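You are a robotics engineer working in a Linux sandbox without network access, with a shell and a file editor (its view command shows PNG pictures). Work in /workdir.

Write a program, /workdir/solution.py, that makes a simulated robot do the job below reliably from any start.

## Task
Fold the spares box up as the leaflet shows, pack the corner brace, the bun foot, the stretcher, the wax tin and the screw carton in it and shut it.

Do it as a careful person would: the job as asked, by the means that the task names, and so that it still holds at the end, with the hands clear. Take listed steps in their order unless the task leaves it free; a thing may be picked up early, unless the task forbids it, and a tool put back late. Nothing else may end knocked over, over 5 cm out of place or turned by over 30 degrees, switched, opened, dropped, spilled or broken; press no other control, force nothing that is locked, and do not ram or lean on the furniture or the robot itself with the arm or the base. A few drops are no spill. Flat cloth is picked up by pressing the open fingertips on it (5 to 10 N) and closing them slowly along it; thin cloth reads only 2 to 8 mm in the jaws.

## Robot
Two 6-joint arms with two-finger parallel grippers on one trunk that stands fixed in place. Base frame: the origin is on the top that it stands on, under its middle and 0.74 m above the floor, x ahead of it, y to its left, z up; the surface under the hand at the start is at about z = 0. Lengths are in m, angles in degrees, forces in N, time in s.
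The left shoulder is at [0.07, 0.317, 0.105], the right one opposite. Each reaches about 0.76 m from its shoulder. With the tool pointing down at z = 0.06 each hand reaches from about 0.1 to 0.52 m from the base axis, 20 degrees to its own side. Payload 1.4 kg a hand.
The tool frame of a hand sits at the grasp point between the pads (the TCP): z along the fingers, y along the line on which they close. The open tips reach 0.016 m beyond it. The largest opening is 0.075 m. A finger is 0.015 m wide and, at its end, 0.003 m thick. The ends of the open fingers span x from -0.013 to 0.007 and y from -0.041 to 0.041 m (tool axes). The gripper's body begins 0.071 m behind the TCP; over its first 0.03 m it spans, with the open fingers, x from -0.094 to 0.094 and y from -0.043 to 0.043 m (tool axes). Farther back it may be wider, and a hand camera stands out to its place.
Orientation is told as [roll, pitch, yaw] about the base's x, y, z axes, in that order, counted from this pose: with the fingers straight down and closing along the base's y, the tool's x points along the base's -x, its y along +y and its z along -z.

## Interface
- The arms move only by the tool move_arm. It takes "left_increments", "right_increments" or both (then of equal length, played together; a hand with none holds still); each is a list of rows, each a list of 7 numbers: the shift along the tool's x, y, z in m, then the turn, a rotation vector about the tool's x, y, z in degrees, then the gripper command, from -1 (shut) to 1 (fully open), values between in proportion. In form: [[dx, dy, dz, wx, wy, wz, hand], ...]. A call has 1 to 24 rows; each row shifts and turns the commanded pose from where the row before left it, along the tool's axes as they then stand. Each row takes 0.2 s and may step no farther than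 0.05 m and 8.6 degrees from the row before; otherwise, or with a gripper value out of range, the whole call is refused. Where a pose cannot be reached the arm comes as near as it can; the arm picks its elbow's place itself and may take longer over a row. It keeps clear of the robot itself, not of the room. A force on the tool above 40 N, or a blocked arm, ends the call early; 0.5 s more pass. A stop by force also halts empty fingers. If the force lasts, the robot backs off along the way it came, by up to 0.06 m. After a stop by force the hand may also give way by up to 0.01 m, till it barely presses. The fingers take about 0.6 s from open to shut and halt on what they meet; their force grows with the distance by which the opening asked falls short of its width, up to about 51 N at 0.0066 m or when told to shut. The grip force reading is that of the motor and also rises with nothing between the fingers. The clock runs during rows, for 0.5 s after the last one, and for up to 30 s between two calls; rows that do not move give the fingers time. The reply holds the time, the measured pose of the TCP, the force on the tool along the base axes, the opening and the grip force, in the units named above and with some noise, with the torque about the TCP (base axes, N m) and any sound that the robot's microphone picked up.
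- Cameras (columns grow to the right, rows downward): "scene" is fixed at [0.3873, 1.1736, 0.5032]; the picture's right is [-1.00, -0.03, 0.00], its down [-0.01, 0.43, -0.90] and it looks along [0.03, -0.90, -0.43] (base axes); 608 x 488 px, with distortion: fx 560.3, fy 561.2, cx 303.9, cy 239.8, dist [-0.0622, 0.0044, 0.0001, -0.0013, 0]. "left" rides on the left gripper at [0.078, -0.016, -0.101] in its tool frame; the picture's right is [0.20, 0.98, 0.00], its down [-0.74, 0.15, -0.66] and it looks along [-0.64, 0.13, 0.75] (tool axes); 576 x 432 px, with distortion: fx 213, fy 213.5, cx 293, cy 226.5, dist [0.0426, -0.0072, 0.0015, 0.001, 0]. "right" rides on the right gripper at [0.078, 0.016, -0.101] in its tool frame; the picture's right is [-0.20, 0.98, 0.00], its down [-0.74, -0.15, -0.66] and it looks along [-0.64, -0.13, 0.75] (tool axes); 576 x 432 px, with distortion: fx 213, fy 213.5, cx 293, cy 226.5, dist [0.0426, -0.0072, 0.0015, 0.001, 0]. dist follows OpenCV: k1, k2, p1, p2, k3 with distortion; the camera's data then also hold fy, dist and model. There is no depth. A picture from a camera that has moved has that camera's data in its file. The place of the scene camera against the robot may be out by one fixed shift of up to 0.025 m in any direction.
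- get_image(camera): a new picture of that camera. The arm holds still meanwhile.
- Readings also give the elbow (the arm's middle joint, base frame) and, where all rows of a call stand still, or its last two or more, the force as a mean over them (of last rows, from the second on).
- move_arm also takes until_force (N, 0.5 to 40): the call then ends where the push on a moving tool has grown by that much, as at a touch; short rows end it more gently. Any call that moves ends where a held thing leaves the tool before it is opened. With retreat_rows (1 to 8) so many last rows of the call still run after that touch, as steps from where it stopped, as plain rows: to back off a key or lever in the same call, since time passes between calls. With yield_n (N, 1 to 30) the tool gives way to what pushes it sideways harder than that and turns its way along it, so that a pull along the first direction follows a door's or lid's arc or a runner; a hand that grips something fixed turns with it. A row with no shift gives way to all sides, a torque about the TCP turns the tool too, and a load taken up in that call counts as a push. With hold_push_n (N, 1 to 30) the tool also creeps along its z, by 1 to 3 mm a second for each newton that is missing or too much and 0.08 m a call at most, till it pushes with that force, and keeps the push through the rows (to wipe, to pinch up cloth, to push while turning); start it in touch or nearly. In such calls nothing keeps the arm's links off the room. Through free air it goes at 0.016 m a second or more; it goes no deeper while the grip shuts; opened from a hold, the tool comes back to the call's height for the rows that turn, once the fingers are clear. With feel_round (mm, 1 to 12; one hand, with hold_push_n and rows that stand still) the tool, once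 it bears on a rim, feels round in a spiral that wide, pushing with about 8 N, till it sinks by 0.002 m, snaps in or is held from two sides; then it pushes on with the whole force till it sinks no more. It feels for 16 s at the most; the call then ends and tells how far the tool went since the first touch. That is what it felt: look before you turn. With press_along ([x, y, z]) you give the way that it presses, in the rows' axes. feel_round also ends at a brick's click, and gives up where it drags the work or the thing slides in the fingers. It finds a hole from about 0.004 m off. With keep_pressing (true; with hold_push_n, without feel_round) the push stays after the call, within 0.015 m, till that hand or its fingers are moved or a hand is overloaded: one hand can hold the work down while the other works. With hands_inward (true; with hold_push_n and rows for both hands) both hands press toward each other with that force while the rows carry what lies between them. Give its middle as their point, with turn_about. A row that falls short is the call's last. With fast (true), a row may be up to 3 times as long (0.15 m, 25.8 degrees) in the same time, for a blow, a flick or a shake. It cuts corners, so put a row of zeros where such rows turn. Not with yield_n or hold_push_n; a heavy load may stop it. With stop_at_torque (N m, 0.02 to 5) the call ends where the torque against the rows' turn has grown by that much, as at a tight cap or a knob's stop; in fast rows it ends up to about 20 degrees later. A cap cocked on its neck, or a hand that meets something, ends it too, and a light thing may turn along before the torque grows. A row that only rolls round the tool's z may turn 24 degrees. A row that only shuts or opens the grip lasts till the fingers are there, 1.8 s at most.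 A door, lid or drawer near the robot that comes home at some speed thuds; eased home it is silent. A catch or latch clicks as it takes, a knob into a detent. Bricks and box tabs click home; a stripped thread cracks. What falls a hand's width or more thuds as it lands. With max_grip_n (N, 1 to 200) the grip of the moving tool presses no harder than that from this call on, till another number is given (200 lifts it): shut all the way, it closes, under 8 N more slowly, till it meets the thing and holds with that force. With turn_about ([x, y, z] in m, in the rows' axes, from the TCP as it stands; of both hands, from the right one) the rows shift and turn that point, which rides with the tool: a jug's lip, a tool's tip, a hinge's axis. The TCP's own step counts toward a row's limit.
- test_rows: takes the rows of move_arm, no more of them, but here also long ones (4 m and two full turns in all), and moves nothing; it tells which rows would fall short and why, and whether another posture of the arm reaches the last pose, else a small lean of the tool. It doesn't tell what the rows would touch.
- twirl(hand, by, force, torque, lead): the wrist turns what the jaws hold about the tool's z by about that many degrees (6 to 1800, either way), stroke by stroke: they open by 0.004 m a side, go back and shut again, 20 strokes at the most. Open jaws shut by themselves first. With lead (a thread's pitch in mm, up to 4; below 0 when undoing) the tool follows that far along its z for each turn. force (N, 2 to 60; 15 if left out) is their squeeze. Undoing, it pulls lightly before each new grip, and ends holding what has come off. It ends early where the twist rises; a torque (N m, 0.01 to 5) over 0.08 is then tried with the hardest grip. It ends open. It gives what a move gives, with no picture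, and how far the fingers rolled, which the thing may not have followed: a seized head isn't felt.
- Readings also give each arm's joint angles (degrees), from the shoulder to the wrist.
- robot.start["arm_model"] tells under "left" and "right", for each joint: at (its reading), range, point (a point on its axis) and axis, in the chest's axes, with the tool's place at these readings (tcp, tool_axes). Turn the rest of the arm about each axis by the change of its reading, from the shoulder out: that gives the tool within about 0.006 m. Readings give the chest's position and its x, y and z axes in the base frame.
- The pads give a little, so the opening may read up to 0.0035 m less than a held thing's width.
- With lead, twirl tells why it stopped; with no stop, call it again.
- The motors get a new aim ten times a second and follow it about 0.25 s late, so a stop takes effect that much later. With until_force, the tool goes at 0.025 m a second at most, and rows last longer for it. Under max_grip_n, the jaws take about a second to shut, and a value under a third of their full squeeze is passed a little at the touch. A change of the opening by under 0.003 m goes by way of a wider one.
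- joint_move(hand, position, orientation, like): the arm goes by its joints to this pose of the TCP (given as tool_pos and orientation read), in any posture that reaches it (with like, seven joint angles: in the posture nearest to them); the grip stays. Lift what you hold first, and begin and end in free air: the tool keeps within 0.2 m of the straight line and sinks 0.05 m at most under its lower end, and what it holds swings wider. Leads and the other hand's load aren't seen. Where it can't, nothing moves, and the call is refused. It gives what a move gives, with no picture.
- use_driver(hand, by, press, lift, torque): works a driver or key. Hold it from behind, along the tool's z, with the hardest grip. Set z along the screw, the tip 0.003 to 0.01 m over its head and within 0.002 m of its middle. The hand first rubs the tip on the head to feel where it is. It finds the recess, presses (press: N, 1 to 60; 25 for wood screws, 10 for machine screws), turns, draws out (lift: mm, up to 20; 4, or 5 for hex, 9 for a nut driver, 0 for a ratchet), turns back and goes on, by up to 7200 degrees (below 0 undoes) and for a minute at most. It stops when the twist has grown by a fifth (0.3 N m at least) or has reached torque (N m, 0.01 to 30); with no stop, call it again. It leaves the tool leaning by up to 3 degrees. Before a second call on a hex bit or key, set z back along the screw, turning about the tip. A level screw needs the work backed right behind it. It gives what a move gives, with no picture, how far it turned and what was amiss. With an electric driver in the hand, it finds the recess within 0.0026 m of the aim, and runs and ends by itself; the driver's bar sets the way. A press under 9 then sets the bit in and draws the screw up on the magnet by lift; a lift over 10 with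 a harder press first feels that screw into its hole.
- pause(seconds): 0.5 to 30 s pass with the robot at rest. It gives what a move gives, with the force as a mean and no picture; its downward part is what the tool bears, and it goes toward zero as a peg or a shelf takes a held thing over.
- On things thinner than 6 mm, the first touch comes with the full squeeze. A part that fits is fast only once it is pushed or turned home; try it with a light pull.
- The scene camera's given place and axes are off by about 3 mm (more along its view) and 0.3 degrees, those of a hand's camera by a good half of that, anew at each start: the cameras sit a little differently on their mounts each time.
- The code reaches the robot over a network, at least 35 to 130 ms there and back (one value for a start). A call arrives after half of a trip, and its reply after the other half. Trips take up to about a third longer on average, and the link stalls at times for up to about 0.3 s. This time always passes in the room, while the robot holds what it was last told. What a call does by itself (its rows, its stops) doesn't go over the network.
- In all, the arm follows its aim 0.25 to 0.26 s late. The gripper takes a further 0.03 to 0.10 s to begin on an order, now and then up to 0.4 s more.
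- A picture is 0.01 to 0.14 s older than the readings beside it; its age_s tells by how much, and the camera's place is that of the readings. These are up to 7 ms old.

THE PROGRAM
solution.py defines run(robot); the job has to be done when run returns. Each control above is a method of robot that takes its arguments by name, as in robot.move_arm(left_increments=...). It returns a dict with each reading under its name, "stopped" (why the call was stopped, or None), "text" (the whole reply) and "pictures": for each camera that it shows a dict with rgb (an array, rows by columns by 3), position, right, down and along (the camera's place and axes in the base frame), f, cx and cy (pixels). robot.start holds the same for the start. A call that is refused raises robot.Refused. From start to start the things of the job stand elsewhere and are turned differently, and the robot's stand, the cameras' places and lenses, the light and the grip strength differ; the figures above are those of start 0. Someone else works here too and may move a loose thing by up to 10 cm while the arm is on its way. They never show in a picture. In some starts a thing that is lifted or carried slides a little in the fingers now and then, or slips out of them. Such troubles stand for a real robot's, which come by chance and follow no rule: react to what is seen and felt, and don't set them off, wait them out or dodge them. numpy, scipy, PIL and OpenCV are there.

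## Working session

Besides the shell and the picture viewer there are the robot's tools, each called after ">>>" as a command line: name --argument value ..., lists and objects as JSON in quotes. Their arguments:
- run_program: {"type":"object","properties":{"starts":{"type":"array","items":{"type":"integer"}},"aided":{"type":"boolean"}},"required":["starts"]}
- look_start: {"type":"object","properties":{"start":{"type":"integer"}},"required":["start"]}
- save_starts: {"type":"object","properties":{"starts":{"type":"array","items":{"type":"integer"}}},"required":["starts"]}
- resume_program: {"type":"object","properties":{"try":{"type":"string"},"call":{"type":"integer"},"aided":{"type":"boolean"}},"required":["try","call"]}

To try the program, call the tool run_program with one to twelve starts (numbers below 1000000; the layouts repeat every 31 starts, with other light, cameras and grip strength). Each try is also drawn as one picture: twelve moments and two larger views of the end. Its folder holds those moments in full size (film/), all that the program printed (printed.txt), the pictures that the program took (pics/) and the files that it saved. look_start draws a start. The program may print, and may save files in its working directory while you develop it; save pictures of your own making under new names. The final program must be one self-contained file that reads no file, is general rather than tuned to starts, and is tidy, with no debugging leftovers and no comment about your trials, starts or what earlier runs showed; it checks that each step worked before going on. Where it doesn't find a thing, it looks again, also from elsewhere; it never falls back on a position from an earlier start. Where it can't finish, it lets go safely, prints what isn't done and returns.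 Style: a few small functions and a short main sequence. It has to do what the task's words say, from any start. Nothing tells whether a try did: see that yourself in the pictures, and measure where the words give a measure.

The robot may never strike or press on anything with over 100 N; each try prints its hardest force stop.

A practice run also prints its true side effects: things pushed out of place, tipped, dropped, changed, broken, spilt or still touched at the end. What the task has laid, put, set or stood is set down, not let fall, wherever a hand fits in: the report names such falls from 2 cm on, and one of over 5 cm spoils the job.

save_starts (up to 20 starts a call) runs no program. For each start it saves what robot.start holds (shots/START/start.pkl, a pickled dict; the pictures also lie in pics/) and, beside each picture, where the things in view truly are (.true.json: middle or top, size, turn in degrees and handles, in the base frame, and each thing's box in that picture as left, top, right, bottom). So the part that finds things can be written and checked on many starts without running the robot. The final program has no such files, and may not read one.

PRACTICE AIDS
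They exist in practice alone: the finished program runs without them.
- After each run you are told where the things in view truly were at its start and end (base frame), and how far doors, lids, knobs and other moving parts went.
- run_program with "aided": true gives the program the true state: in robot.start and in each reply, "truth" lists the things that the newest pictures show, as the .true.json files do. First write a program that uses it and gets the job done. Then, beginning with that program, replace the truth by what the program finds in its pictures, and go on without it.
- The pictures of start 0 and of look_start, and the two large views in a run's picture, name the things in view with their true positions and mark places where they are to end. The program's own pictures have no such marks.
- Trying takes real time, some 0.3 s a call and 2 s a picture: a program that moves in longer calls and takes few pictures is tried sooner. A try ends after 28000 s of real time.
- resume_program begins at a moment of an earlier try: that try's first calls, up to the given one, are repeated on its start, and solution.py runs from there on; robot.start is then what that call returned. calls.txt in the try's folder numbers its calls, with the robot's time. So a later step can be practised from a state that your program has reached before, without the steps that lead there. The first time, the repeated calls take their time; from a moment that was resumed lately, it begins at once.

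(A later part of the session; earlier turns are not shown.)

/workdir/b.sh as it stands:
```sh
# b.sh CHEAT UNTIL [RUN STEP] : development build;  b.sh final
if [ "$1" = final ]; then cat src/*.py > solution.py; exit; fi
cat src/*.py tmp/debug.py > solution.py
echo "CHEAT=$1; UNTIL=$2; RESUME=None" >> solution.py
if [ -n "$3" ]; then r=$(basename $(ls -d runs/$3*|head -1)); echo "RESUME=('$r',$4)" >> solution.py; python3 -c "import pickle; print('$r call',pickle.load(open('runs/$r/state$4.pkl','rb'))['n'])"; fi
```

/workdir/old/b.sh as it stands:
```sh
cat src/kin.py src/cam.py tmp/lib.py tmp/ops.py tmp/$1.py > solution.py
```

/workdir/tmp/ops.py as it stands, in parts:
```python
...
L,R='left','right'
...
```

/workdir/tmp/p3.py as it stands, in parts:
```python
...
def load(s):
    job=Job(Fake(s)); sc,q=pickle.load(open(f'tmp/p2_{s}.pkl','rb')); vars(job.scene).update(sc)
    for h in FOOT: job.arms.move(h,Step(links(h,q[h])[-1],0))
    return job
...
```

View /workdir/tmp/a.png

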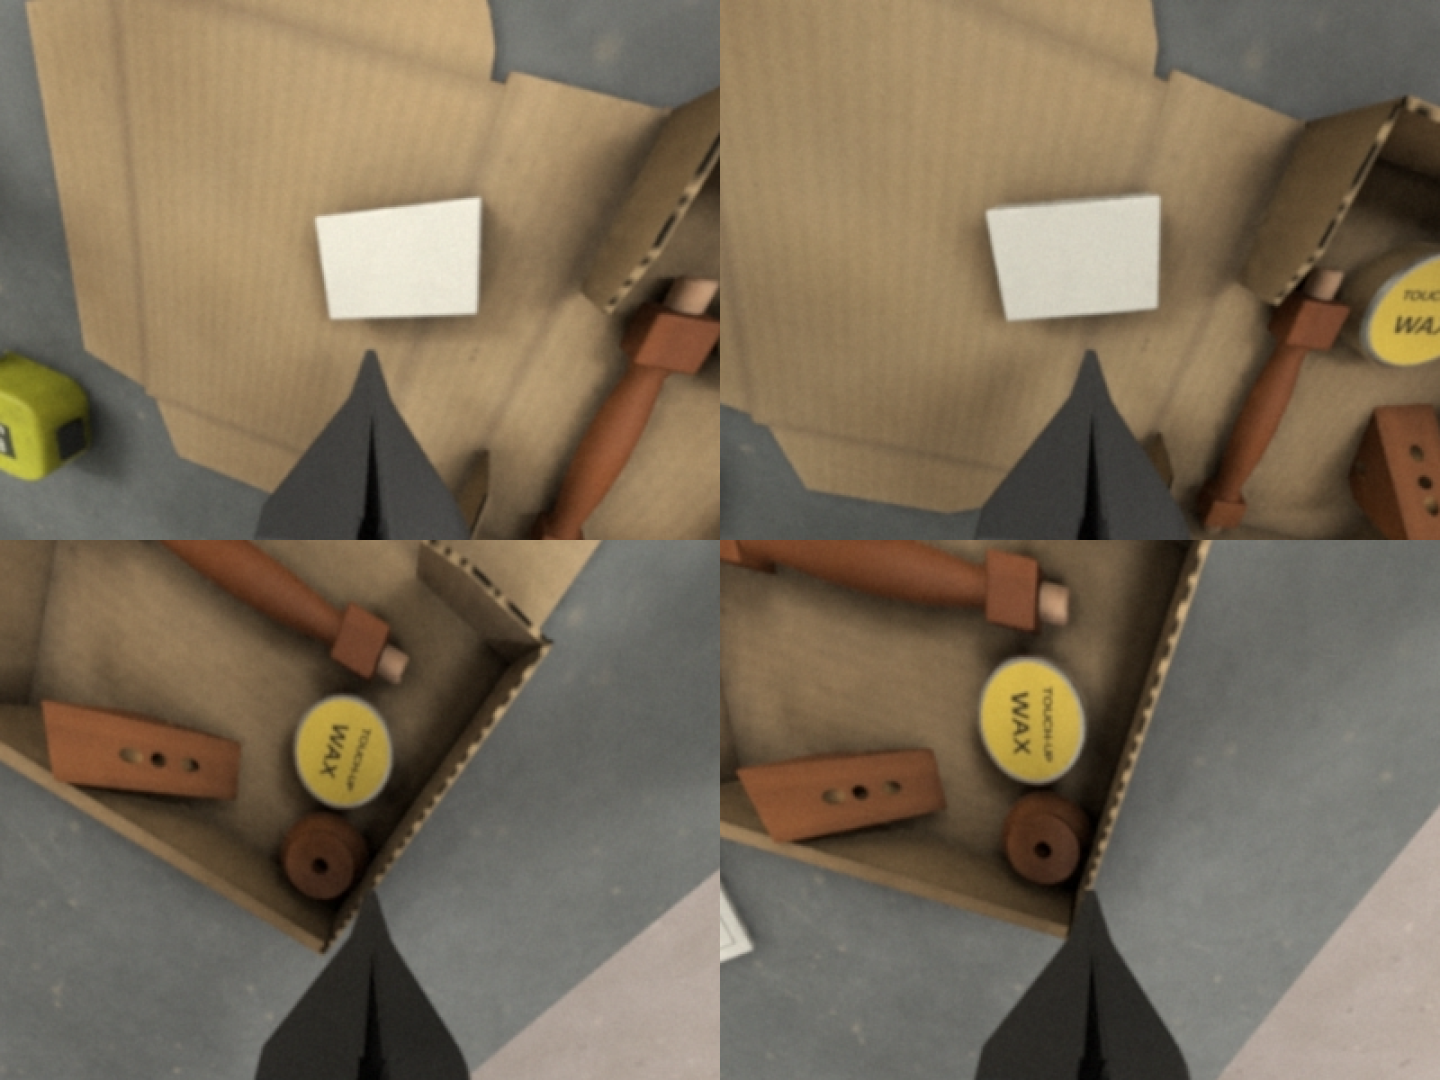

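```bash
cd /workdir && cat > tmp/slips.py <<'E'
import pickle,glob,sys,numpy as np
for r in sys.argv[1:]:
  for d in sorted(glob.glob(f'/workdir/runs/{int(r):03d}_*')):
    try: L,_=pickle.load(open(d+'/log.pkl','rb'))
    except Exception: continue
    picks=0
    for i,(n,st,step,rep,hs) in enumerate(L):
        if st[-2:]==['take_hold','set_jaws']: p0=np.array(rep[hs[0]+'_tool_pos']); t0=rep['time_s']; picks+=1; it=min((t for t in rep['truth'] if 'now' not in t and 'centre' in t),key=lambda t:np.linalg.norm(t['centre']-p0))['name']
        if rep['stopped'] and 'held' in rep['stopped'] and 'carry_spare' in st and rep[hs[0]+'_width']<.04 and 'take_hold' not in st:
            after=[t for e in L[i:i+9] for t in e[3].get('truth',[]) if t['name']==it][-1]
            print(d[14:],n,it,st[-1],'dt %.1f'%(rep['time_s']-t0),'moved',((np.array(rep[hs[0]+'_tool_pos'])-p0)*1000).round(),'tilt',after['tilt'],after['foot_top_z'])
E
python3 tmp/slips.py 85 86 87 88 89 90 91 92 93 94 95 98 99; sh b.sh 0 None
```

```text
086_start10 364 screw carton travel dt 5.0 moved [ 28.  -0. 137.] tilt 0 [0.0, 0.026]
095_start13 311 stretcher travel dt 10.8 moved [-256. -259.   75.] tilt 0 [0.003, 0.024]
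098_start15 272 corner brace set_down dt 10.9 moved [-211.  -62.    7.] tilt 0 [0.0, 0.031]
098_start25 120 screw carton travel dt 4.9 moved [ 22. -31.  71.] tilt 0 [0.0, 0.026]
098_start25 314 corner brace travel dt 5.0 moved [ 58. -98.  45.] tilt 0 [0.0, 0.031]
```

>>> run_program --starts '[32,35,37,40,41,43,48,49,53,55]' --aided true

```text
start 32: the program ran to its end; ended at 1345 s after 553 calls; force stops 2, the hardest at 40 N; side effects: none; picture: runs/100_start32/film.png
truly, at the start (base frame, m): spares box middle [0.278, 0.327, 0.002], turned 148.0 degrees; corner brace middle [0.437, 0.622, 0.016], turned 50.0 degrees; spares box inside top [0.277, 0.325, 0.003], turned 148.0 degrees; bun foot middle [0.481, 0.524, 0.014], turned 106.0 degrees; stretcher middle [0.557, 0.408, 0.011], turned -148.0 degrees; wax tin middle [0.256, -0.221, 0.011], turned 52.0 degrees; screw carton middle [0.245, -0.042, 0.013], turned -158.0 degrees; spares box right front ear middle [0.229, 0.487, 0.002], turned to -0.0 degrees (shut 90.0, open 0.0); spares box right side middle [0.171, 0.394, 0.002], turned to 0.0 degrees (shut 90.0, open 0.0); spares box inner wall middle [0.367, 0.468, 0.002], turned to -0.0 degrees (shut 90.0, open 0.0); spares box wall top middle [0.352, 0.444, 0.002], turned to -0.0 degrees (shut 90.0, open 0.0); tape measure middle [0.128, -0.141, 0.019], turned -49.0 degrees; spares box front wall middle [0.337, 0.42, 0.002], turned to -0.0 degrees (shut 90.0, open 0.0); spares box right back ear middle [0.113, 0.302, 0.002], turned to 0.0 degrees (shut 90.0, open 0.0); spares box left lid wing middle [0.261, 0.08, 0.002], turned to 0.0 degrees (shut 90.0, open 0.0); spares box left front ear middle [0.444, 0.352, 0.002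], turned to -0.0 degrees (shut 90.0, open 0.0)
truly, at the end (base frame, m): spares box right lid wing middle [0.316, 0.359, 0.029], turned to 94.0 degrees (shut 90.0, open 0.0); spares box right side middle [0.312, 0.365, 0.027], turned to 89.5 degrees (shut 90.0, open 0.0); spares box right back ear middle [0.288, 0.283, 0.027], turned to 90.3 degrees (shut 90.0, open 0.0); spares box lid middle [0.392, 0.302, 0.049], turned to 92.2 degrees (shut 90.0, open 0.0); spares box back wall middle [0.346, 0.237, 0.027], turned to 90.5 degrees (shut 90.0, open 0.0); spares box wall top middle [0.442, 0.371, 0.053], turned to 82.1 degrees (shut 90.0, open 0.0); spares box inner wall middle [0.44, 0.368, 0.028], turned to 97.0 degrees (shut 90.0, open 0.0); spares box front wall middle [0.444, 0.374, 0.027], turned to 89.5 degrees (shut 90.0, open 0.0); spares box left lid wing middle [0.473, 0.247, 0.029], turned to 87.9 degrees (shut 90.0, open 0.0); spares box left side middle [0.477, 0.246, 0.027], turned to 89.5 degrees (shut 90.0, open 0.0); leaflet middle [0.514, 0.064, 0.133], turned -137.0 degrees
truly, parts that move: spares box right front ear turns from 90 (shut) to 0 (open) degrees: -0 at the start, -12.7 to 136.4 on the way, 89.6 at the end; spares box right side turns from 90 (shut) to 0 (open) degrees: 0 at the start, 0 to 140.7 on the way, 89.5 at the end; spares box inner wall turns from 90 (shut) to 0 (open) degrees: -0 at the start, -0 to 122.3 on the way, 97 at the end; spares box wall top turns from 90 (shut) to 0 (open) degrees: -0 at the start, -1.4 to 87.3 on the way, 82.1 at the end; spares box front wall turns from 90 (shut) to 0 (open) degrees: -0 at the start, -0.2 to 91 on the way, 89.5 at the end; spares box right back ear turns from 90 (shut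) to 0 (open) degrees: 0 at the start, -12.6 to 165.7 on the way, 90.3 at the end; spares box left lid wing turns from 90 (shut) to 0 (open) degrees: 0 at the start, 0 to 114.4 on the way, 87.9 at the end; spares box left front ear turns from 90 (shut) to 0 (open) degrees: -0 at the start, -23.6 to 137 on the way, 89.6 at the end
|0@0 |1@64 (0,0,180) LS=84 |2@99 Trying again: the stretcher has moved.
pick STR:l s0 l12 w18 CARRY[267. 199.   2.]->[262. 199.   2.] |3@140 (35,22,0) RS=81 |4@170 ((30,-245,125,25),25,(-90,10)) LFE=79 |5@186 ((30,-245,125,25),0,(90,0)) RFE=80/77.3 |6@197 ((50,-262,100,35),0,(-90,0)) LBE=91 |7@213 ((30,-245,125,25),25,(90,12)) RBE=92 |8@229 (-35,0,0) IW=47 |9@256 ((30,-245,125,25),) !281 ['heard: click, click']
FW=88 |10@286 pick CB:l s0 l0 w36 |11@304 pick BF:l s0 l0 w50 |12@323 pick STR:l s0 l12 w18 |13@341 pick WT:r s0 l0 w50 pick WT:l s0 l0 w50 |14@380 pick SC:r s0 l12 w42 pick SC:l s0 l0 w40 |15@417 CARRY[265. 426.  -1.]->[266. 418.  -2.] |16@427 (-15,0,180) LW=65 |17@456 (15,12,0) RW=93 |18@486 (-35,22,180) FLA=99 |19@520 CARRY[272. 212.   4.]->[273. 212.   5.] |20@529 (90,25) BW=90 LID=88/92.2 DONE 553 1345.0 cpu131

start 35: the program ran to its end; ended at 1367 s after 561 calls; force stops 0; side effects: none; picture: runs/100_start35/film.png
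truly, at the start (base frame, m): spares box middle [0.314, 0.357, 0.002], turned 153.0 degrees; corner brace middle [0.484, 0.572, 0.016], turned 66.0 degrees; spares box inside top [0.313, 0.356, 0.003], turned 153.0 degrees; bun foot middle [0.573, 0.471, 0.014], turned -175.0 degrees; stretcher middle [0.698, 0.553, 0.011], turned 112.0 degrees; wax tin middle [0.337, -0.237, 0.011], turned 63.0 degrees; screw carton middle [0.294, -0.137, 0.013], turned -58.0 degrees; spares box right front ear middle [0.25, 0.513, 0.002], turned to -0.0 degrees (shut 90.0, open 0.0); spares box right side middle [0.2, 0.415, 0.002], turned to 0.0 degrees (shut 90.0, open 0.0); spares box front wall middle [0.363, 0.456, 0.002], turned to -0.0 degrees (shut 90.0, open 0.0); spares box right back ear middle [0.151, 0.317, 0.002], turned to 0.0 degrees (shut 90.0, open 0.0); spares box wall top middle [0.376, 0.481, 0.002], turned to -0.0 degrees (shut 90.0, open 0.0); tape measure middle [0.198, -0.071, 0.019], turned -49.0 degrees; spares box inner wall middle [0.389, 0.507, 0.002], turned to -0.0 degrees (shut 90.0, open 0.0); spares box back wall middle [0.265, 0.259, 0.002], turned to -0.0 degrees (shut 90.0, open 0.0); spares box right lid wing middle [0.112, 0.215, 0.002], turned to 0.0 degrees (shut 90.0, open 0.0)
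truly, at the end (base frame, m): spares box middle [0.384, 0.304, 0.002], turned 145.0 degrees; spares box right lid wing middle [0.305, 0.357, 0.029], turned to 94.9 degrees (shut 90.0, open 0.0); spares box right side middle [0.301, 0.363, 0.027], turned to 89.5 degrees (shut 90.0, open 0.0); spares box lid middle [0.382, 0.3, 0.049], turned to 92.2 degrees (shut 90.0, open 0.0); spares box right back ear middle [0.278, 0.281, 0.027], turned to 90.6 degrees (shut 90.0, open 0.0); spares box back wall middle [0.336, 0.236, 0.027], turned to 90.5 degrees (shut 90.0, open 0.0); spares box wall top middle [0.431, 0.37, 0.053], turned to 84.4 degrees (shut 90.0, open 0.0); spares box inner wall middle [0.429, 0.367, 0.028], turned to 94.8 degrees (shut 90.0, open 0.0); spares box front wall middle [0.433, 0.373, 0.027], turned to 89.5 degrees (shut 90.0, open 0.0); spares box left lid wing middle [0.463, 0.246, 0.029], turned to 87.9 degrees (shut 90.0, open 0.0); spares box left side middle [0.467, 0.245, 0.027], turned to 89.5 degrees (shut 90.0, open 0.0); tape measure middle [0.198, -0.071, 0.019], turned -49.0 degrees; leaflet middle [0.608, 0.131, 0.133], turned -142.0 degrees
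truly, parts that move: spares box right front ear turns from 90 (shut) to 0 (open) degrees: -0 at the start, -8.7 to 136.4 on the way, 89.6 at the end; spares box right side turns from 90 (shut) to 0 (open) degrees: 0 at the start, 0 to 138.7 on the way, 89.5 at the end; spares box front wall turns from 90 (shut) to 0 (open) degrees: -0 at the start, -0.6 to 92.2 on the way, 89.5 at the end; spares box right back ear turns from 90 (shut) to 0 (open) degrees: 0 at the start, -8.7 to 166.2 on the way, 90.6 at the end; spares box wall top turns from 90 (shut) to 0 (open) degrees: -0 at the start, -1.6 to 88.8 on the way, 84.4 at the end; spares box inner wall turns from 90 (shut) to 0 (open) degrees: -0 at the start, -0.1 to 123.1 on the way, 94.8 at the end; spares box back wall turns from 90 (shut) to 0 (open) degrees: -0 at the start, -2.4 to 90.5 on the way, 90.5 at the end; spares box right lid wing turns from 90 (shut) to 0 (open) degrees: 0 at the start, 0 to 165.9 on the way, 94.9 at the end
|0@0 |1@65 (-35,0,180) LS=83 |2@97 CARRY[273. 200.   3.]->[267. 199.   3.] |3@106 (35,22,0) RS=79 |4@140 ((30,-245,125,25),25,(-90,0)) LFE=78 |5@156 ((30,-245,125,25),0,(90,0)) RFE=78 |6@167 ((50,-262,100,35),0,(-90,0)) LBE=90 |7@183 ((30,-245,125,25),25,(90,12)) RBE=91 |8@199 (0,12,0) IW=49 |9@230 ((30,-245,125,25),) !255 ['heard: click, click']
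FW=89 |10@260 pick CB:l s0 l12 w36 |11@279 pick BF:l s0 l0 w51 |12@298 <stretcher 303 err[-6. -6.] 0 s0.62 t0> Trying again: the stretcher isn't gripped right.
pick STR:l s-24 l-30 w16 pick STR:l s0 l0 w19 |13@348 pick WT:r s0 l0 w50 pick WT:l s0 l0 w50 |14@387 pick SC:r s0 l0 w40 pick SC:l s0 l0 w40 |15@425 CARRY[265. 426.  -1.]->[271. 420.  -2.] |16@434 (15,0,180) LW=63 |17@459 (15,12,0) RW=95 |18@494 (-35,22,180) FLA=98 |19@528 CARRY[272. 212.   4.]->[273. 210.   5.] |20@537 (90,25) BW=94/90.5 LID=86/92.2 DONE 561 1367.4 cpu130

start 37: the program ran to its end; ended at 1372 s after 561 calls; force stops 0; side effects: none; picture: runs/100_start37/film.png
truly, at the start (base frame, m): spares box middle [0.28, 0.348, 0.002], turned 151.0 degrees; corner brace middle [0.375, 0.608, 0.016], turned -49.0 degrees; spares box inside top [0.279, 0.346, 0.003], turned 151.0 degrees; bun foot middle [0.585, 0.419, 0.014], turned -146.0 degrees; stretcher middle [0.566, 0.662, 0.011], turned -163.0 degrees; wax tin middle [0.316, -0.171, 0.011], turned -132.0 degrees; screw carton middle [0.223, -0.184, 0.013], turned -130.0 degrees; spares box right front ear middle [0.221, 0.505, 0.002], turned to -0.0 degrees (shut 90.0, open 0.0); spares box right side middle [0.168, 0.409, 0.002], turned to 0.0 degrees (shut 90.0, open 0.0); spares box front wall middle [0.332, 0.444, 0.002], turned to -0.0 degrees (shut 90.0, open 0.0); spares box wall top middle [0.346, 0.469, 0.002], turned to -0.0 degrees (shut 90.0, open 0.0); tape measure middle [0.198, -0.071, 0.019], turned -49.0 degrees; spares box inner wall middle [0.36, 0.494, 0.002], turned to -0.0 degrees (shut 90.0, open 0.0); spares box right back ear middle [0.116, 0.313, 0.002], turned to 0.0 degrees (shut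 90.0, open 0.0); spares box back wall middle [0.227, 0.252, 0.002], turned to -0.0 degrees (shut 90.0, open 0.0); leaflet middle [0.522, 0.025, 0.133], turned -131.0 degrees
truly, at the end (base frame, m): spares box middle [0.377, 0.306, 0.002], turned 144.0 degrees; spares box right lid wing middle [0.298, 0.361, 0.029], turned to 93.0 degrees (shut 90.0, open 0.0); spares box right side middle [0.294, 0.366, 0.027], turned to 89.5 degrees (shut 90.0, open 0.0); spares box right back ear middle [0.27, 0.284, 0.027], turned to 90.3 degrees (shut 90.0, open 0.0); spares box lid middle [0.374, 0.303, 0.049], turned to 92.2 degrees (shut 90.0, open 0.0); spares box wall top middle [0.424, 0.372, 0.053], turned to 87.7 degrees (shut 90.0, open 0.0); spares box back wall middle [0.328, 0.238, 0.027], turned to 90.5 degrees (shut 90.0, open 0.0); spares box inner wall middle [0.422, 0.369, 0.028], turned to 91.5 degrees (shut 90.0, open 0.0); spares box front wall middle [0.426, 0.375, 0.027], turned to 89.4 degrees (shut 90.0, open 0.0); spares box left lid wing middle [0.455, 0.247, 0.029], turned to 87.9 degrees (shut 90.0, open 0.0); spares box left side middle [0.459, 0.247, 0.027], turned to 89.5 degrees (shut 90.0, open 0.0); leaflet middle [0.526, 0.027, 0.133], turned -131.0 degrees
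truly, parts that move: spares box right front ear turns from 90 (shut) to 0 (open) degrees: -0 at the start, -16.3 to 136.4 on the way, 89.6 at the end; spares box right side turns from 90 (shut) to 0 (open) degrees: 0 at the start, 0 to 142.1 on the way, 89.5 at the end; spares box front wall turns from 90 (shut) to 0 (open) degrees: -0 at the start, -0.2 to 90.9 on the way, 89.4 at the end; spares box wall top turns from 90 (shut) to 0 (open) degrees: -0 at the start, -2 to 92.5 on the way, 87.7 at the end; spares box inner wall turns from 90 (shut) to 0 (open) degrees: -0 at the start, -0 to 129.2 on the way, 91.5 at the end; spares box right back ear turns from 90 (shut) to 0 (open) degrees: 0 at the start, -16.3 to 165.6 on the way, 90.3 at the end; spares box back wall turns from 90 (shut) to 0 (open) degrees: -0 at the start, -2 to 90.5 on the way, 90.5 at the end; spares box left front ear turns from 90 (shut) to 0 (open) degrees: -0 at the start, -22.6 to 138.1 on the way, 89.6 at the end
|0@0 |1@62 (-15,0,180) LS=84 |2@91 CARRY[267. 199.   2.]->[265. 199.   3.] |3@100 (35,12,0) RS=73 Trying again: the right side stands at only 73 degrees.
(35,22,0) RS=82 |4@146 ((30,-245,125,25),25,(-90,0)) LFE=79 |5@162 ((30,-245,125,25),0,(90,0)) RFE=77/None |6@173 ((50,-262,100,35),0,(-90,0)) LBE=92 |7@189 ((30,-245,125,25),25,(90,12)) RBE=91 |8@205 CARRY[286. 209.   7.]->[290. 217.   8.] (-15,12,0) IW=49 |9@243 CARRY[273. 215.   7.]->[276. 217.   7.] ((30,-245,125,25),) !278 ['heard: click, click']
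FW=88 |10@286 Trying again: the corner brace has moved.
pick CB:l s0 l0 w36 |11@317 pick BF:l s0 l0 w51 |12@335 <stretcher 341 err[-7. -2.] 0 s0.61 t0> pick STR:l s0 l0 w19 |13@354 pick WT:r s0 l0 w50 pick WT:l s0 l0 w50 |14@393 pick SC:r s0 l0 w40 pick SC:l s0 l0 w40 |15@431 CARRY[265. 426.  -1.]->[271. 420.  -2.] |16@440 (-15,12,180) LW=65 |17@462 (15,12,0) RW=93 |18@493 (-35,12,180) FLA=98 |19@528 CARRY[272. 212.   4.]->[274. 218.   4.] |20@537 (-90,50) BW=89 LID=89/92.2 DONE 561 1372.1 cpu141

start 40: the program ran to its end; ended at 1395 s after 543 calls; force stops 0; side effects: none; picture: runs/100_start40/film.png
truly, at the start (base frame, m): spares box middle [0.298, 0.292, 0.002], turned 148.0 degrees; corner brace middle [0.446, 0.502, 0.016], turned 102.0 degrees; spares box inside top [0.297, 0.29, 0.003], turned 148.0 degrees; bun foot middle [0.375, 0.575, 0.014], turned -26.0 degrees; stretcher middle [0.582, 0.545, 0.011], turned -96.0 degrees; wax tin middle [0.248, -0.187, 0.011], turned 151.0 degrees; screw carton middle [0.334, -0.248, 0.013], turned 13.0 degrees; spares box right front ear middle [0.247, 0.452, 0.002], turned to -0.0 degrees (shut 90.0, open 0.0); spares box right side middle [0.189, 0.358, 0.002], turned to 0.0 degrees (shut 90.0, open 0.0); tape measure middle [0.163, -0.106, 0.019], turned -49.0 degrees; spares box wall top middle [0.371, 0.41, 0.002], turned to -0.0 degrees (shut 90.0, open 0.0); spares box inner wall middle [0.385, 0.434, 0.002], turned to -0.0 degrees (shut 90.0, open 0.0); spares box front wall middle [0.355, 0.385, 0.002], turned to -0.0 degrees (shut 90.0, open 0.0); spares box right back ear middle [0.132, 0.265, 0.002], turned to 0.0 degrees (shut 90.0, open 0.0); spares box left lid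 wing middle [0.283, 0.045, 0.002], turned to 0.0 degrees (shut 90.0, open 0.0); spares box lid flap middle [0.132, 0.024, 0.002], turned to 0.0 degrees (shut 90.0, open 0.0)
truly, at the end (base frame, m): spares box right lid wing middle [0.291, 0.355, 0.029], turned to 93.1 degrees (shut 90.0, open 0.0); spares box right side middle [0.287, 0.36, 0.027], turned to 89.5 degrees (shut 90.0, open 0.0); spares box right back ear middle [0.264, 0.278, 0.027], turned to 90.0 degrees (shut 90.0, open 0.0); spares box lid middle [0.368, 0.298, 0.049], turned to 92.1 degrees (shut 90.0, open 0.0); spares box back wall middle [0.322, 0.233, 0.027], turned to 90.5 degrees (shut 90.0, open 0.0); spares box wall top middle [0.417, 0.368, 0.053], turned to 81.1 degrees (shut 90.0, open 0.0); spares box lid flap middle [0.411, 0.36, 0.025], turned to 97.0 degrees (shut 90.0, open 0.0); spares box inner wall middle [0.415, 0.365, 0.029], turned to 98.0 degrees (shut 90.0, open 0.0); spares box front wall middle [0.419, 0.371, 0.027], turned to 89.5 degrees (shut 90.0, open 0.0); spares box left lid wing middle [0.449, 0.244, 0.029], turned to 87.9 degrees (shut 90.0, open 0.0); spares box left side middle [0.454, 0.244, 0.027], turned to 89.5 degrees (shut 90.0, open 0.0); tape measure middle [0.163, -0.106, 0.019], turned -49.0 degrees; leaflet middle [0.504, 0.041, 0.133], turned -139.0 degrees
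truly, parts that move: spares box right front ear turns from 90 (shut) to 0 (open) degrees: -0 at the start, -17.5 to 136.9 on the way, 89.6 at the end; spares box right side turns from 90 (shut) to 0 (open) degrees: 0 at the start, 0 to 142.6 on the way, 89.5 at the end; spares box wall top turns from 90 (shut) to 0 (open) degrees: -0 at the start, -2 to 87.1 on the way, 81.1 at the end; spares box inner wall turns from 90 (shut) to 0 (open) degrees: -0 at the start, -0 to 126.5 on the way, 98 at the end; spares box front wall turns from 90 (shut) to 0 (open) degrees: -0 at the start, -0.5 to 90.7 on the way, 89.5 at the end; spares box right back ear turns from 90 (shut) to 0 (open) degrees: 0 at the start, -17.5 to 167.6 on the way, 90 at the end; spares box left lid wing turns from 90 (shut) to 0 (open) degrees: 0 at the start, 0 to 114.8 on the way, 87.9 at the end; spares box lid flap turns from 90 (shut) to 0 (open) degrees: 0 at the start, 0 to 172 on the way, 97 at the end
|0@0 |1@64 (-15,0,180) LS=86 |2@101 pick CB:l s0 l0 w36 CARRY[271. 197.   3.]->[269. 197.   3.] |3@128 (35,12,0) RS=83 |4@158 ((30,-245,125,25),25,(-90,0)) LFE=78 |5@174 ((30,-245,125,25),0,(90,0)) RFE=81/77.8 |6@185 ((50,-262,100,35),0,(-90,0)) LBE=90 |7@201 ((50,-262,100,35),25,(90,0)) RBE=91 |8@212 (0,12,0) IW=51 |9@244 ((30,-245,125,25),) !269 ['heard: click, click']
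FW=87 |10@274 pick CB:l s0 l0 w36 |11@291 Trying again: the bun foot has moved.
<bun foot 304 err[-0.  3.] 0 s0.26 t0> <bun foot 304 err[-0.  3.] 0 s0.28 t0> pick BF:l s0 l0 w51 |12@324 pick STR:l s0 l-12 w18 |13@343 pick WT:r s0 l0 w50 |14@368 pick SC:r s0 l-12 w43 pick SC:l s0 l0 w40 |15@408 CARRY[265. 426.  -1.]->[272. 423.  -2.] |16@417 (35,0,180) LW=64 |17@442 (15,12,0) RW=93 |18@473 (-35,12,180) !493 ["left: row 1 (row 1: the arm can't take that pose from this posture; short by 0.0 m and 5.0 degrees)"]
Trying again: the left arm fell short (out of reach).
FLA=67 (-15,12,180) FLA=99 |19@510 CARRY[272. 212.   4.]->[272. 213.   4.] |20@519 (-90,50) BW=90 LID=90 DONE 543 1394.4 cpu139

start 41: the program ran to its end; ended at 1387 s after 547 calls; force stops 0; side effects: none; picture: runs/100_start41/film.png
truly, at the start (base frame, m): spares box middle [0.351, 0.329, 0.002], turned 135.0 degrees; corner brace middle [0.518, 0.509, 0.016], turned -48.0 degrees; spares box inside top [0.35, 0.327, 0.003], turned 135.0 degrees; bun foot middle [0.657, 0.336, 0.014], turned -90.0 degrees; stretcher middle [0.655, 0.557, 0.011], turned -37.0 degrees; wax tin middle [0.165, -0.201, 0.011], turned -172.0 degrees; screw carton middle [0.275, -0.129, 0.013], turned -108.0 degrees; spares box right side middle [0.26, 0.418, 0.002], turned to 0.0 degrees (shut 90.0, open 0.0); spares box right front ear middle [0.338, 0.496, 0.002], turned to -0.0 degrees (shut 90.0, open 0.0); spares box right back ear middle [0.184, 0.34, 0.002], turned to 0.0 degrees (shut 90.0, open 0.0); tape measure middle [0.198, -0.071, 0.019], turned -49.0 degrees; spares box right lid wing middle [0.115, 0.256, 0.002], turned to 0.0 degrees (shut 90.0, open 0.0); spares box front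 wall middle [0.428, 0.407, 0.002], turned to -0.0 degrees (shut 90.0, open 0.0); spares box wall top middle [0.448, 0.427, 0.002], turned to -0.0 degrees (shut 90.0, open 0.0); spares box back wall middle [0.274, 0.25, 0.002], turned to -0.0 degrees (shut 90.0, open 0.0); spares box inner wall middle [0.468, 0.448, 0.002], turned to -0.0 degrees (shut 90.0, open 0.0)
truly, at the end (base frame, m): spares box middle [0.384, 0.298, 0.002], turned 144.0 degrees; spares box right lid wing middle [0.304, 0.353, 0.029], turned to 90.9 degrees (shut 90.0, open 0.0); spares box right side middle [0.302, 0.358, 0.027], turned to 89.5 degrees (shut 90.0, open 0.0); spares box right back ear middle [0.278, 0.275, 0.027], turned to 90.1 degrees (shut 90.0, open 0.0); spares box lid middle [0.381, 0.294, 0.049], turned to 92.2 degrees (shut 90.0, open 0.0); spares box back wall middle [0.335, 0.23, 0.027], turned to 90.5 degrees (shut 90.0, open 0.0); spares box wall top middle [0.432, 0.363, 0.053], turned to 85.3 degrees (shut 90.0, open 0.0); spares box inner wall middle [0.429, 0.36, 0.028], turned to 93.9 degrees (shut 90.0, open 0.0); spares box front wall middle [0.434, 0.366, 0.027], turned to 89.5 degrees (shut 90.0, open 0.0); spares box left lid wing middle [0.462, 0.239, 0.029], turned to 87.9 degrees (shut 90.0, open 0.0); spares box left side middle [0.466, 0.238, 0.027], turned to 89.5 degrees (shut 90.0, open 0.0); tape measure middle [0.198, -0.071, 0.019], turned -49.0 degrees; leaflet middle [0.505, 0.096, 0.133], turned -134.0 degrees
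truly, parts that move: spares box right side turns from 90 (shut) to 0 (open) degrees: 0 at the start, 0 to 137.3 on the way, 89.5 at the end; spares box right front ear turns from 90 (shut) to 0 (open) degrees: -0 at the start, -5.6 to 137.1 on the way, 89.6 at the end; spares box right back ear turns from 90 (shut) to 0 (open) degrees: 0 at the start, -5.6 to 167.7 on the way, 90.1 at the end; spares box right lid wing turns from 90 (shut) to 0 (open) degrees: 0 at the start, 0 to 158.6 on the way, 90.9 at the end; spares box front wall turns from 90 (shut) to 0 (open) degrees: -0 at the start, -0.6 to 92 on the way, 89.5 at the end; spares box wall top turns from 90 (shut) to 0 (open) degrees: -0 at the start, -2.2 to 90.3 on the way, 85.3 at the end; spares box back wall turns from 90 (shut) to 0 (open) degrees: -0 at the start, -3.2 to 90.5 on the way, 90.5 at the end; spares box inner wall turns from 90 (shut) to 0 (open) degrees: -0 at the start, -0 to 122.1 on the way, 93.9 at the end
|0@0 |1@62 (35,0,180) LS=75 Trying again: the left side stands at only 75 degrees.
(15,0,180) LS=82 |2@109 CARRY[262. 183.  -0.]->[258. 184.  -1.] |3@118 (35,12,0) RS=74 Trying again: the right side stands at only 74 degrees.
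(35,22,0) RS=81 |4@164 CARRY[267. 177.  -4.]->[268. 175.  -4.] ((30,-245,125,25),25,(-90,10)) LFE=78 |5@188 ((30,-245,125,25),0,(90,0)) RFE=78/None |6@199 ((50,-262,100,35),0,(-90,0)) LBE=89 |7@215 ((50,-262,100,35),25,(90,0)) RBE=92 |8@226 (0,12,0) IW=48 |9@254 ((30,-245,125,25),) !279 ['heard: click, click']
FW=88 |10@284 pick CB:l s0 l12 w36 |11@302 pick BF:l s0 l-12 w49 |12@321 pick STR:l s0 l30 w18 pick STR:l s0 l0 w19 |13@355 pick WT:r s0 l0 w50 pick WT:l s0 l0 w50 |14@396 pick SC:r s0 l12 w43 |15@419 CARRY[261. 428.  -2.]->[267. 424.  -4.] |16@429 (35,0,180) LW=64 |17@454 (15,12,0) RW=91 |18@484 (-35,12,180) FLA=99 |19@515 CARRY[272. 212.   4.]->[273. 213.   4.] |20@524 (90,25) BW=90 LID=91 DONE 547 1387.1 cpu133

start 43: the program ran to its end; ended at 1290 s after 530 calls; force stops 1, the hardest at 40 N; side effects: none; picture: runs/100_start43/film.png
truly, at the start (base frame, m): spares box middle [0.29, 0.249, 0.002], turned 135.0 degrees; corner brace middle [0.36, 0.546, 0.016], turned 82.0 degrees; spares box inside top [0.289, 0.248, 0.003], turned 135.0 degrees; bun foot middle [0.587, 0.372, 0.014], turned -113.0 degrees; stretcher middle [0.558, 0.469, 0.011], turned -125.0 degrees; wax tin middle [0.279, -0.292, 0.011], turned -35.0 degrees; screw carton middle [0.327, -0.146, 0.013], turned -122.0 degrees; spares box right front ear middle [0.277, 0.416, 0.002], turned to -0.0 degrees (shut 90.0, open 0.0); spares box right side middle [0.199, 0.338, 0.002], turned to 0.0 degrees (shut 90.0, open 0.0); tape measure middle [0.128, -0.141, 0.019], turned -49.0 degrees; spares box right back ear middle [0.123, 0.26, 0.002], turned to 0.0 degrees (shut 90.0, open 0.0); spares box front wall middle [0.367, 0.327, 0.002], turned to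 -0.0 degrees (shut 90.0, open 0.0); spares box wall top middle [0.387, 0.348, 0.002], turned to -0.0 degrees (shut 90.0, open 0.0); spares box left lid wing middle [0.221, 0.012, 0.002], turned to 0.0 degrees (shut 90.0, open 0.0); spares box inner wall middle [0.407, 0.368, 0.002], turned to -0.0 degrees (shut 90.0, open 0.0); spares box left back ear middle [0.304, 0.082, 0.002], turned to 0.0 degrees (shut 90.0, open 0.0)
truly, at the end (base frame, m): spares box right lid wing middle [0.305, 0.356, 0.029], turned to 90.4 degrees (shut 90.0, open 0.0); spares box right side middle [0.302, 0.361, 0.027], turned to 89.5 degrees (shut 90.0, open 0.0); spares box right back ear middle [0.277, 0.279, 0.027], turned to 90.1 degrees (shut 90.0, open 0.0); spares box lid middle [0.381, 0.297, 0.049], turned to 92.2 degrees (shut 90.0, open 0.0); spares box back wall middle [0.334, 0.233, 0.027], turned to 90.5 degrees (shut 90.0, open 0.0); spares box wall top middle [0.432, 0.365, 0.053], turned to 80.4 degrees (shut 90.0, open 0.0); spares box inner wall middle [0.43, 0.362, 0.029], turned to 98.7 degrees (shut 90.0, open 0.0); spares box front wall middle [0.434, 0.368, 0.027], turned to 89.5 degrees (shut 90.0, open 0.0); spares box left lid wing middle [0.461, 0.24, 0.029], turned to 87.9 degrees (shut 90.0, open 0.0); spares box left side middle [0.465, 0.24, 0.027], turned to 89.5 degrees (shut 90.0, open 0.0); tape measure middle [0.128, -0.141, 0.019], turned -49.0 degrees; leaflet middle [0.528, 0.038, 0.133], turned -132.0 degrees
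truly, parts that move: spares box right front ear turns from 90 (shut) to 0 (open) degrees: -0 at the start, -14.4 to 136.8 on the way, 89.6 at the end; spares box right side turns from 90 (shut) to 0 (open) degrees: 0 at the start, 0 to 141.5 on the way, 89.5 at the end; spares box right back ear turns from 90 (shut) to 0 (open) degrees: 0 at the start, -14.3 to 167 on the way, 90.1 at the end; spares box front wall turns from 90 (shut) to 0 (open) degrees: -0 at the start, -0.8 to 91.7 on the way, 89.5 at the end; spares box wall top turns from 90 (shut) to 0 (open) degrees: -0 at the start, -2.2 to 87.4 on the way, 80.4 at the end; spares box left lid wing turns from 90 (shut) to 0 (open) degrees: 0 at the start, 0 to 115.8 on the way, 87.9 at the end; spares box inner wall turns from 90 (shut) to 0 (open) degrees: -0 at the start, -0 to 122 on the way, 98.7 at the end; spares box left back ear turns from 90 (shut) to 0 (open) degrees: 0 at the start, -17.3 to 158.8 on the way, 90 at the end
|0@0 |1@66 (35,-10,180) LS=82 |2@98 pick BF:l s0 l0 w50 pick STR:l s0 l0 w19 CARRY[271. 197.   3.]->[270. 196.   3.] |3@142 (35,12,0) RS=82 |4@172 ((30,-245,125,25),25,(-90,10)) LFE=80 |5@188 ((30,-245,125,25),0,(90,0)) RFE=79 |6@199 ((50,-262,100,35),0,(-90,0)) LBE=90 |7@215 ((50,-262,135,35),25,(90,0)) RBE=92 |8@231 (0,12,0) IW=50 |9@259 ((30,-245,125,25),) !284 ['heard: click, click']
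FW=88 |10@289 pick CB:l s0 l0 w36 |11@307 pick BF:l s0 l0 w50 |12@326 pick STR:l s0 l0 w19 |13@344 pick WT:r s0 l-12 w51 |14@369 pick SC:r s0 l0 w40 pick SC:l s0 l0 w40 |15@406 CARRY[265. 426.  -1.]->[270. 419.  -3.] |16@415 (0,0,180) LW=65 |17@436 (15,12,0) RW=91 |18@466 (-35,12,180) FLA=98 |19@497 CARRY[272. 212.   4.]->[275. 214.   5.] |20@506 (90,25) BW=88/90.5 LID=91 DONE 530 1289.9 cpu129

start 48: the program ran to its end; ended at 1289 s after 523 calls; force stops 1, the hardest at 40 N; side effects: none; picture: runs/100_start48/film.png
truly, at the start (base frame, m): spares box middle [0.316, 0.387, 0.002], turned 118.0 degrees; corner brace middle [0.635, 0.512, 0.016], turned 155.0 degrees; spares box inside top [0.315, 0.386, 0.003], turned 118.0 degrees; bun foot middle [0.658, 0.348, 0.014], turned -59.0 degrees; stretcher middle [0.565, 0.669, 0.011], turned 160.0 degrees; wax tin middle [0.27, -0.276, 0.011], turned -60.0 degrees; screw carton middle [0.366, -0.165, 0.013], turned 22.0 degrees; spares box right side middle [0.258, 0.5, 0.002], turned to 0.0 degrees (shut 90.0, open 0.0); spares box right back ear middle [0.161, 0.449, 0.002], turned to 0.0 degrees (shut 90.0, open 0.0); spares box right front ear middle [0.355, 0.55, 0.002], turned to -0.0 degrees (shut 90.0, open 0.0); tape measure middle [0.198, -0.071, 0.019], turned -49.0 degrees; spares box right lid wing middle [0.07, 0.39, 0.002], turned to 0.0 degrees (shut 90.0, open 0.0); spares box back wall middle [0.219, 0.336, 0.002], turned to -0.0 degrees (shut 90.0, open 0.0); spares box front wall middle [0.414, 0.438, 0.002], turned to -0.0 degrees (shut 90.0, open 0.0); spares box wall top middle [0.439, 0.451, 0.002], turned to -0.0 degrees (shut 90.0, open 0.0); spares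 box inner wall middle [0.465, 0.464, 0.002], turned to -0.0 degrees (shut 90.0, open 0.0)
truly, at the end (base frame, m): spares box right lid wing middle [0.312, 0.356, 0.029], turned to 92.0 degrees (shut 90.0, open 0.0); spares box right side middle [0.308, 0.361, 0.027], turned to 89.5 degrees (shut 90.0, open 0.0); spares box right back ear middle [0.284, 0.279, 0.027], turned to 90.5 degrees (shut 90.0, open 0.0); spares box lid middle [0.388, 0.298, 0.049], turned to 92.2 degrees (shut 90.0, open 0.0); spares box back wall middle [0.342, 0.233, 0.027], turned to 90.4 degrees (shut 90.0, open 0.0); spares box wall top middle [0.438, 0.367, 0.053], turned to 82.2 degrees (shut 90.0, open 0.0); spares box inner wall middle [0.436, 0.364, 0.028], turned to 96.9 degrees (shut 90.0, open 0.0); spares box front wall middle [0.44, 0.37, 0.027], turned to 89.5 degrees (shut 90.0, open 0.0); spares box left lid wing middle [0.469, 0.242, 0.029], turned to 87.9 degrees (shut 90.0, open 0.0); spares box left side middle [0.473, 0.242, 0.027], turned to 89.5 degrees (shut 90.0, open 0.0); tape measure middle [0.198, -0.071, 0.019], turned -49.0 degrees; leaflet middle [0.569, 0.06, 0.133], turned -134.0 degrees
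truly, parts that move: spares box right side turns from 90 (shut) to 0 (open) degrees: 0 at the start, 0 to 141.9 on the way, 89.5 at the end; spares box right back ear turns from 90 (shut) to 0 (open) degrees: 0 at the start, -15.2 to 166.1 on the way, 90.5 at the end; spares box right front ear turns from 90 (shut) to 0 (open) degrees: -0 at the start, -15.2 to 136.5 on the way, 89.6 at the end; spares box right lid wing turns from 90 (shut) to 0 (open) degrees: 0 at the start, 0 to 160.7 on the way, 92 at the end; spares box back wall turns from 90 (shut) to 0 (open) degrees: -0 at the start, -2.9 to 90.5 on the way, 90.4 at the end; spares box front wall turns from 90 (shut) to 0 (open) degrees: -0 at the start, -0.2 to 91.4 on the way, 89.5 at the end; spares box wall top turns from 90 (shut) to 0 (open) degrees: -0 at the start, -1.9 to 88.1 on the way, 82.2 at the end; spares box inner wall turns from 90 (shut) to 0 (open) degrees: -0 at the start, -0 to 123.2 on the way, 96.9 at the end
|0@0 |1@63 (35,-10,180) LS=75 Trying again: the left side stands at only 75 degrees.
(0,-10,180) LS=80 |2@109 CARRY[269. 201.   3.]->[263. 203.   3.] |3@118 (35,12,0) RS=82 |4@148 ((30,-245,125,25),25,(-90,10)) LFE=78 |5@164 ((30,-245,125,25),0,(90,0)) RFE=78/None |6@175 ((50,-262,100,35),0,(-90,0)) LBE=90 |7@191 ((30,-245,125,25),25,(90,12)) RBE=92 |8@207 (-35,0,0) IW=48 |9@231 ((30,-245,125,25),) !256 ['heard: click, click']
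FW=89 |10@261 pick CB:l s0 l12 w36 |11@279 pick BF:l s0 l0 w51 |12@297 pick STR:l s0 l12 w18 |13@317 pick WT:r s0 l0 w50 pick WT:l s0 l0 w50 |14@357 pick SC:r s0 l0 w40 pick SC:l s0 l0 w40 |15@395 CARRY[265. 426.  -1.]->[270. 420.  -2.] |16@404 (-15,0,180) LW=63 |17@429 (15,12,0) RW=93 |18@460 (-35,22,180) FLA=98 |19@490 CARRY[272. 212.   4.]->[273. 212.   4.] |20@499 (90,25) BW=90 LID=88/92.2 DONE 523 1289.2 cpu124

start 49: the program ran to its end; ended at 1339 s after 535 calls; force stops 0; side effects: none; picture: runs/100_start49/film.png
truly, at the start (base frame, m): spares box middle [0.293, 0.255, 0.002], turned 134.0 degrees; corner brace middle [0.356, 0.546, 0.016], turned 57.0 degrees; spares box inside top [0.292, 0.254, 0.003], turned 134.0 degrees; bun foot middle [0.495, 0.421, 0.014], turned -61.0 degrees; stretcher middle [0.56, 0.609, 0.011], turned 98.0 degrees; wax tin middle [0.33, -0.241, 0.011], turned 82.0 degrees; screw carton middle [0.256, -0.14, 0.013], turned -50.0 degrees; spares box right front ear middle [0.285, 0.423, 0.002], turned to -0.0 degrees (shut 90.0, open 0.0); spares box right side middle [0.205, 0.347, 0.002], turned to 0.0 degrees (shut 90.0, open 0.0); tape measure middle [0.128, -0.141, 0.019], turned -49.0 degrees; spares box right back ear middle [0.126, 0.271, 0.002], turned to 0.0 degrees (shut 90.0, open 0.0); leaflet middle [0.494, -0.009, 0.133], turned -138.0 degrees; spares box left lid wing middle [0.217, 0.02, 0.002], turned to 0.0 degrees (shut 90.0, open 0.0); spares box front wall middle [0.372, 0.331, 0.002], turned to -0.0 degrees (shut 90.0, open 0.0); spares box wall top middle [0.393, 0.351, 0.002], turned to -0.0 degrees (shut 90.0, open 0.0); spares box inner wall middle [0.414, 0.371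, 0.002], turned to -0.0 degrees (shut 90.0, open 0.0)
truly, at the end (base frame, m): spares box middle [0.372, 0.313, 0.002], turned 146.0 degrees; spares box right lid wing middle [0.292, 0.364, 0.029], turned to 95.8 degrees (shut 90.0, open 0.0); spares box right side middle [0.288, 0.37, 0.027], turned to 89.5 degrees (shut 90.0, open 0.0); spares box lid middle [0.369, 0.309, 0.049], turned to 92.2 degrees (shut 90.0, open 0.0); spares box right back ear middle [0.266, 0.287, 0.027], turned to 90.2 degrees (shut 90.0, open 0.0); spares box wall top middle [0.417, 0.38, 0.053], turned to 82.7 degrees (shut 90.0, open 0.0); spares box back wall middle [0.324, 0.243, 0.027], turned to 90.4 degrees (shut 90.0, open 0.0); spares box inner wall middle [0.415, 0.376, 0.028], turned to 96.5 degrees (shut 90.0, open 0.0); spares box front wall middle [0.419, 0.382, 0.027], turned to 89.5 degrees (shut 90.0, open 0.0); spares box left lid wing middle [0.451, 0.256, 0.029], turned to 87.9 degrees (shut 90.0, open 0.0); spares box left side middle [0.456, 0.255, 0.027], turned to 89.5 degrees (shut 90.0, open 0.0); tape measure middle [0.128, -0.141, 0.019], turned -49.0 degrees; leaflet middle [0.494, -0.009, 0.133], turned -138.0 degrees
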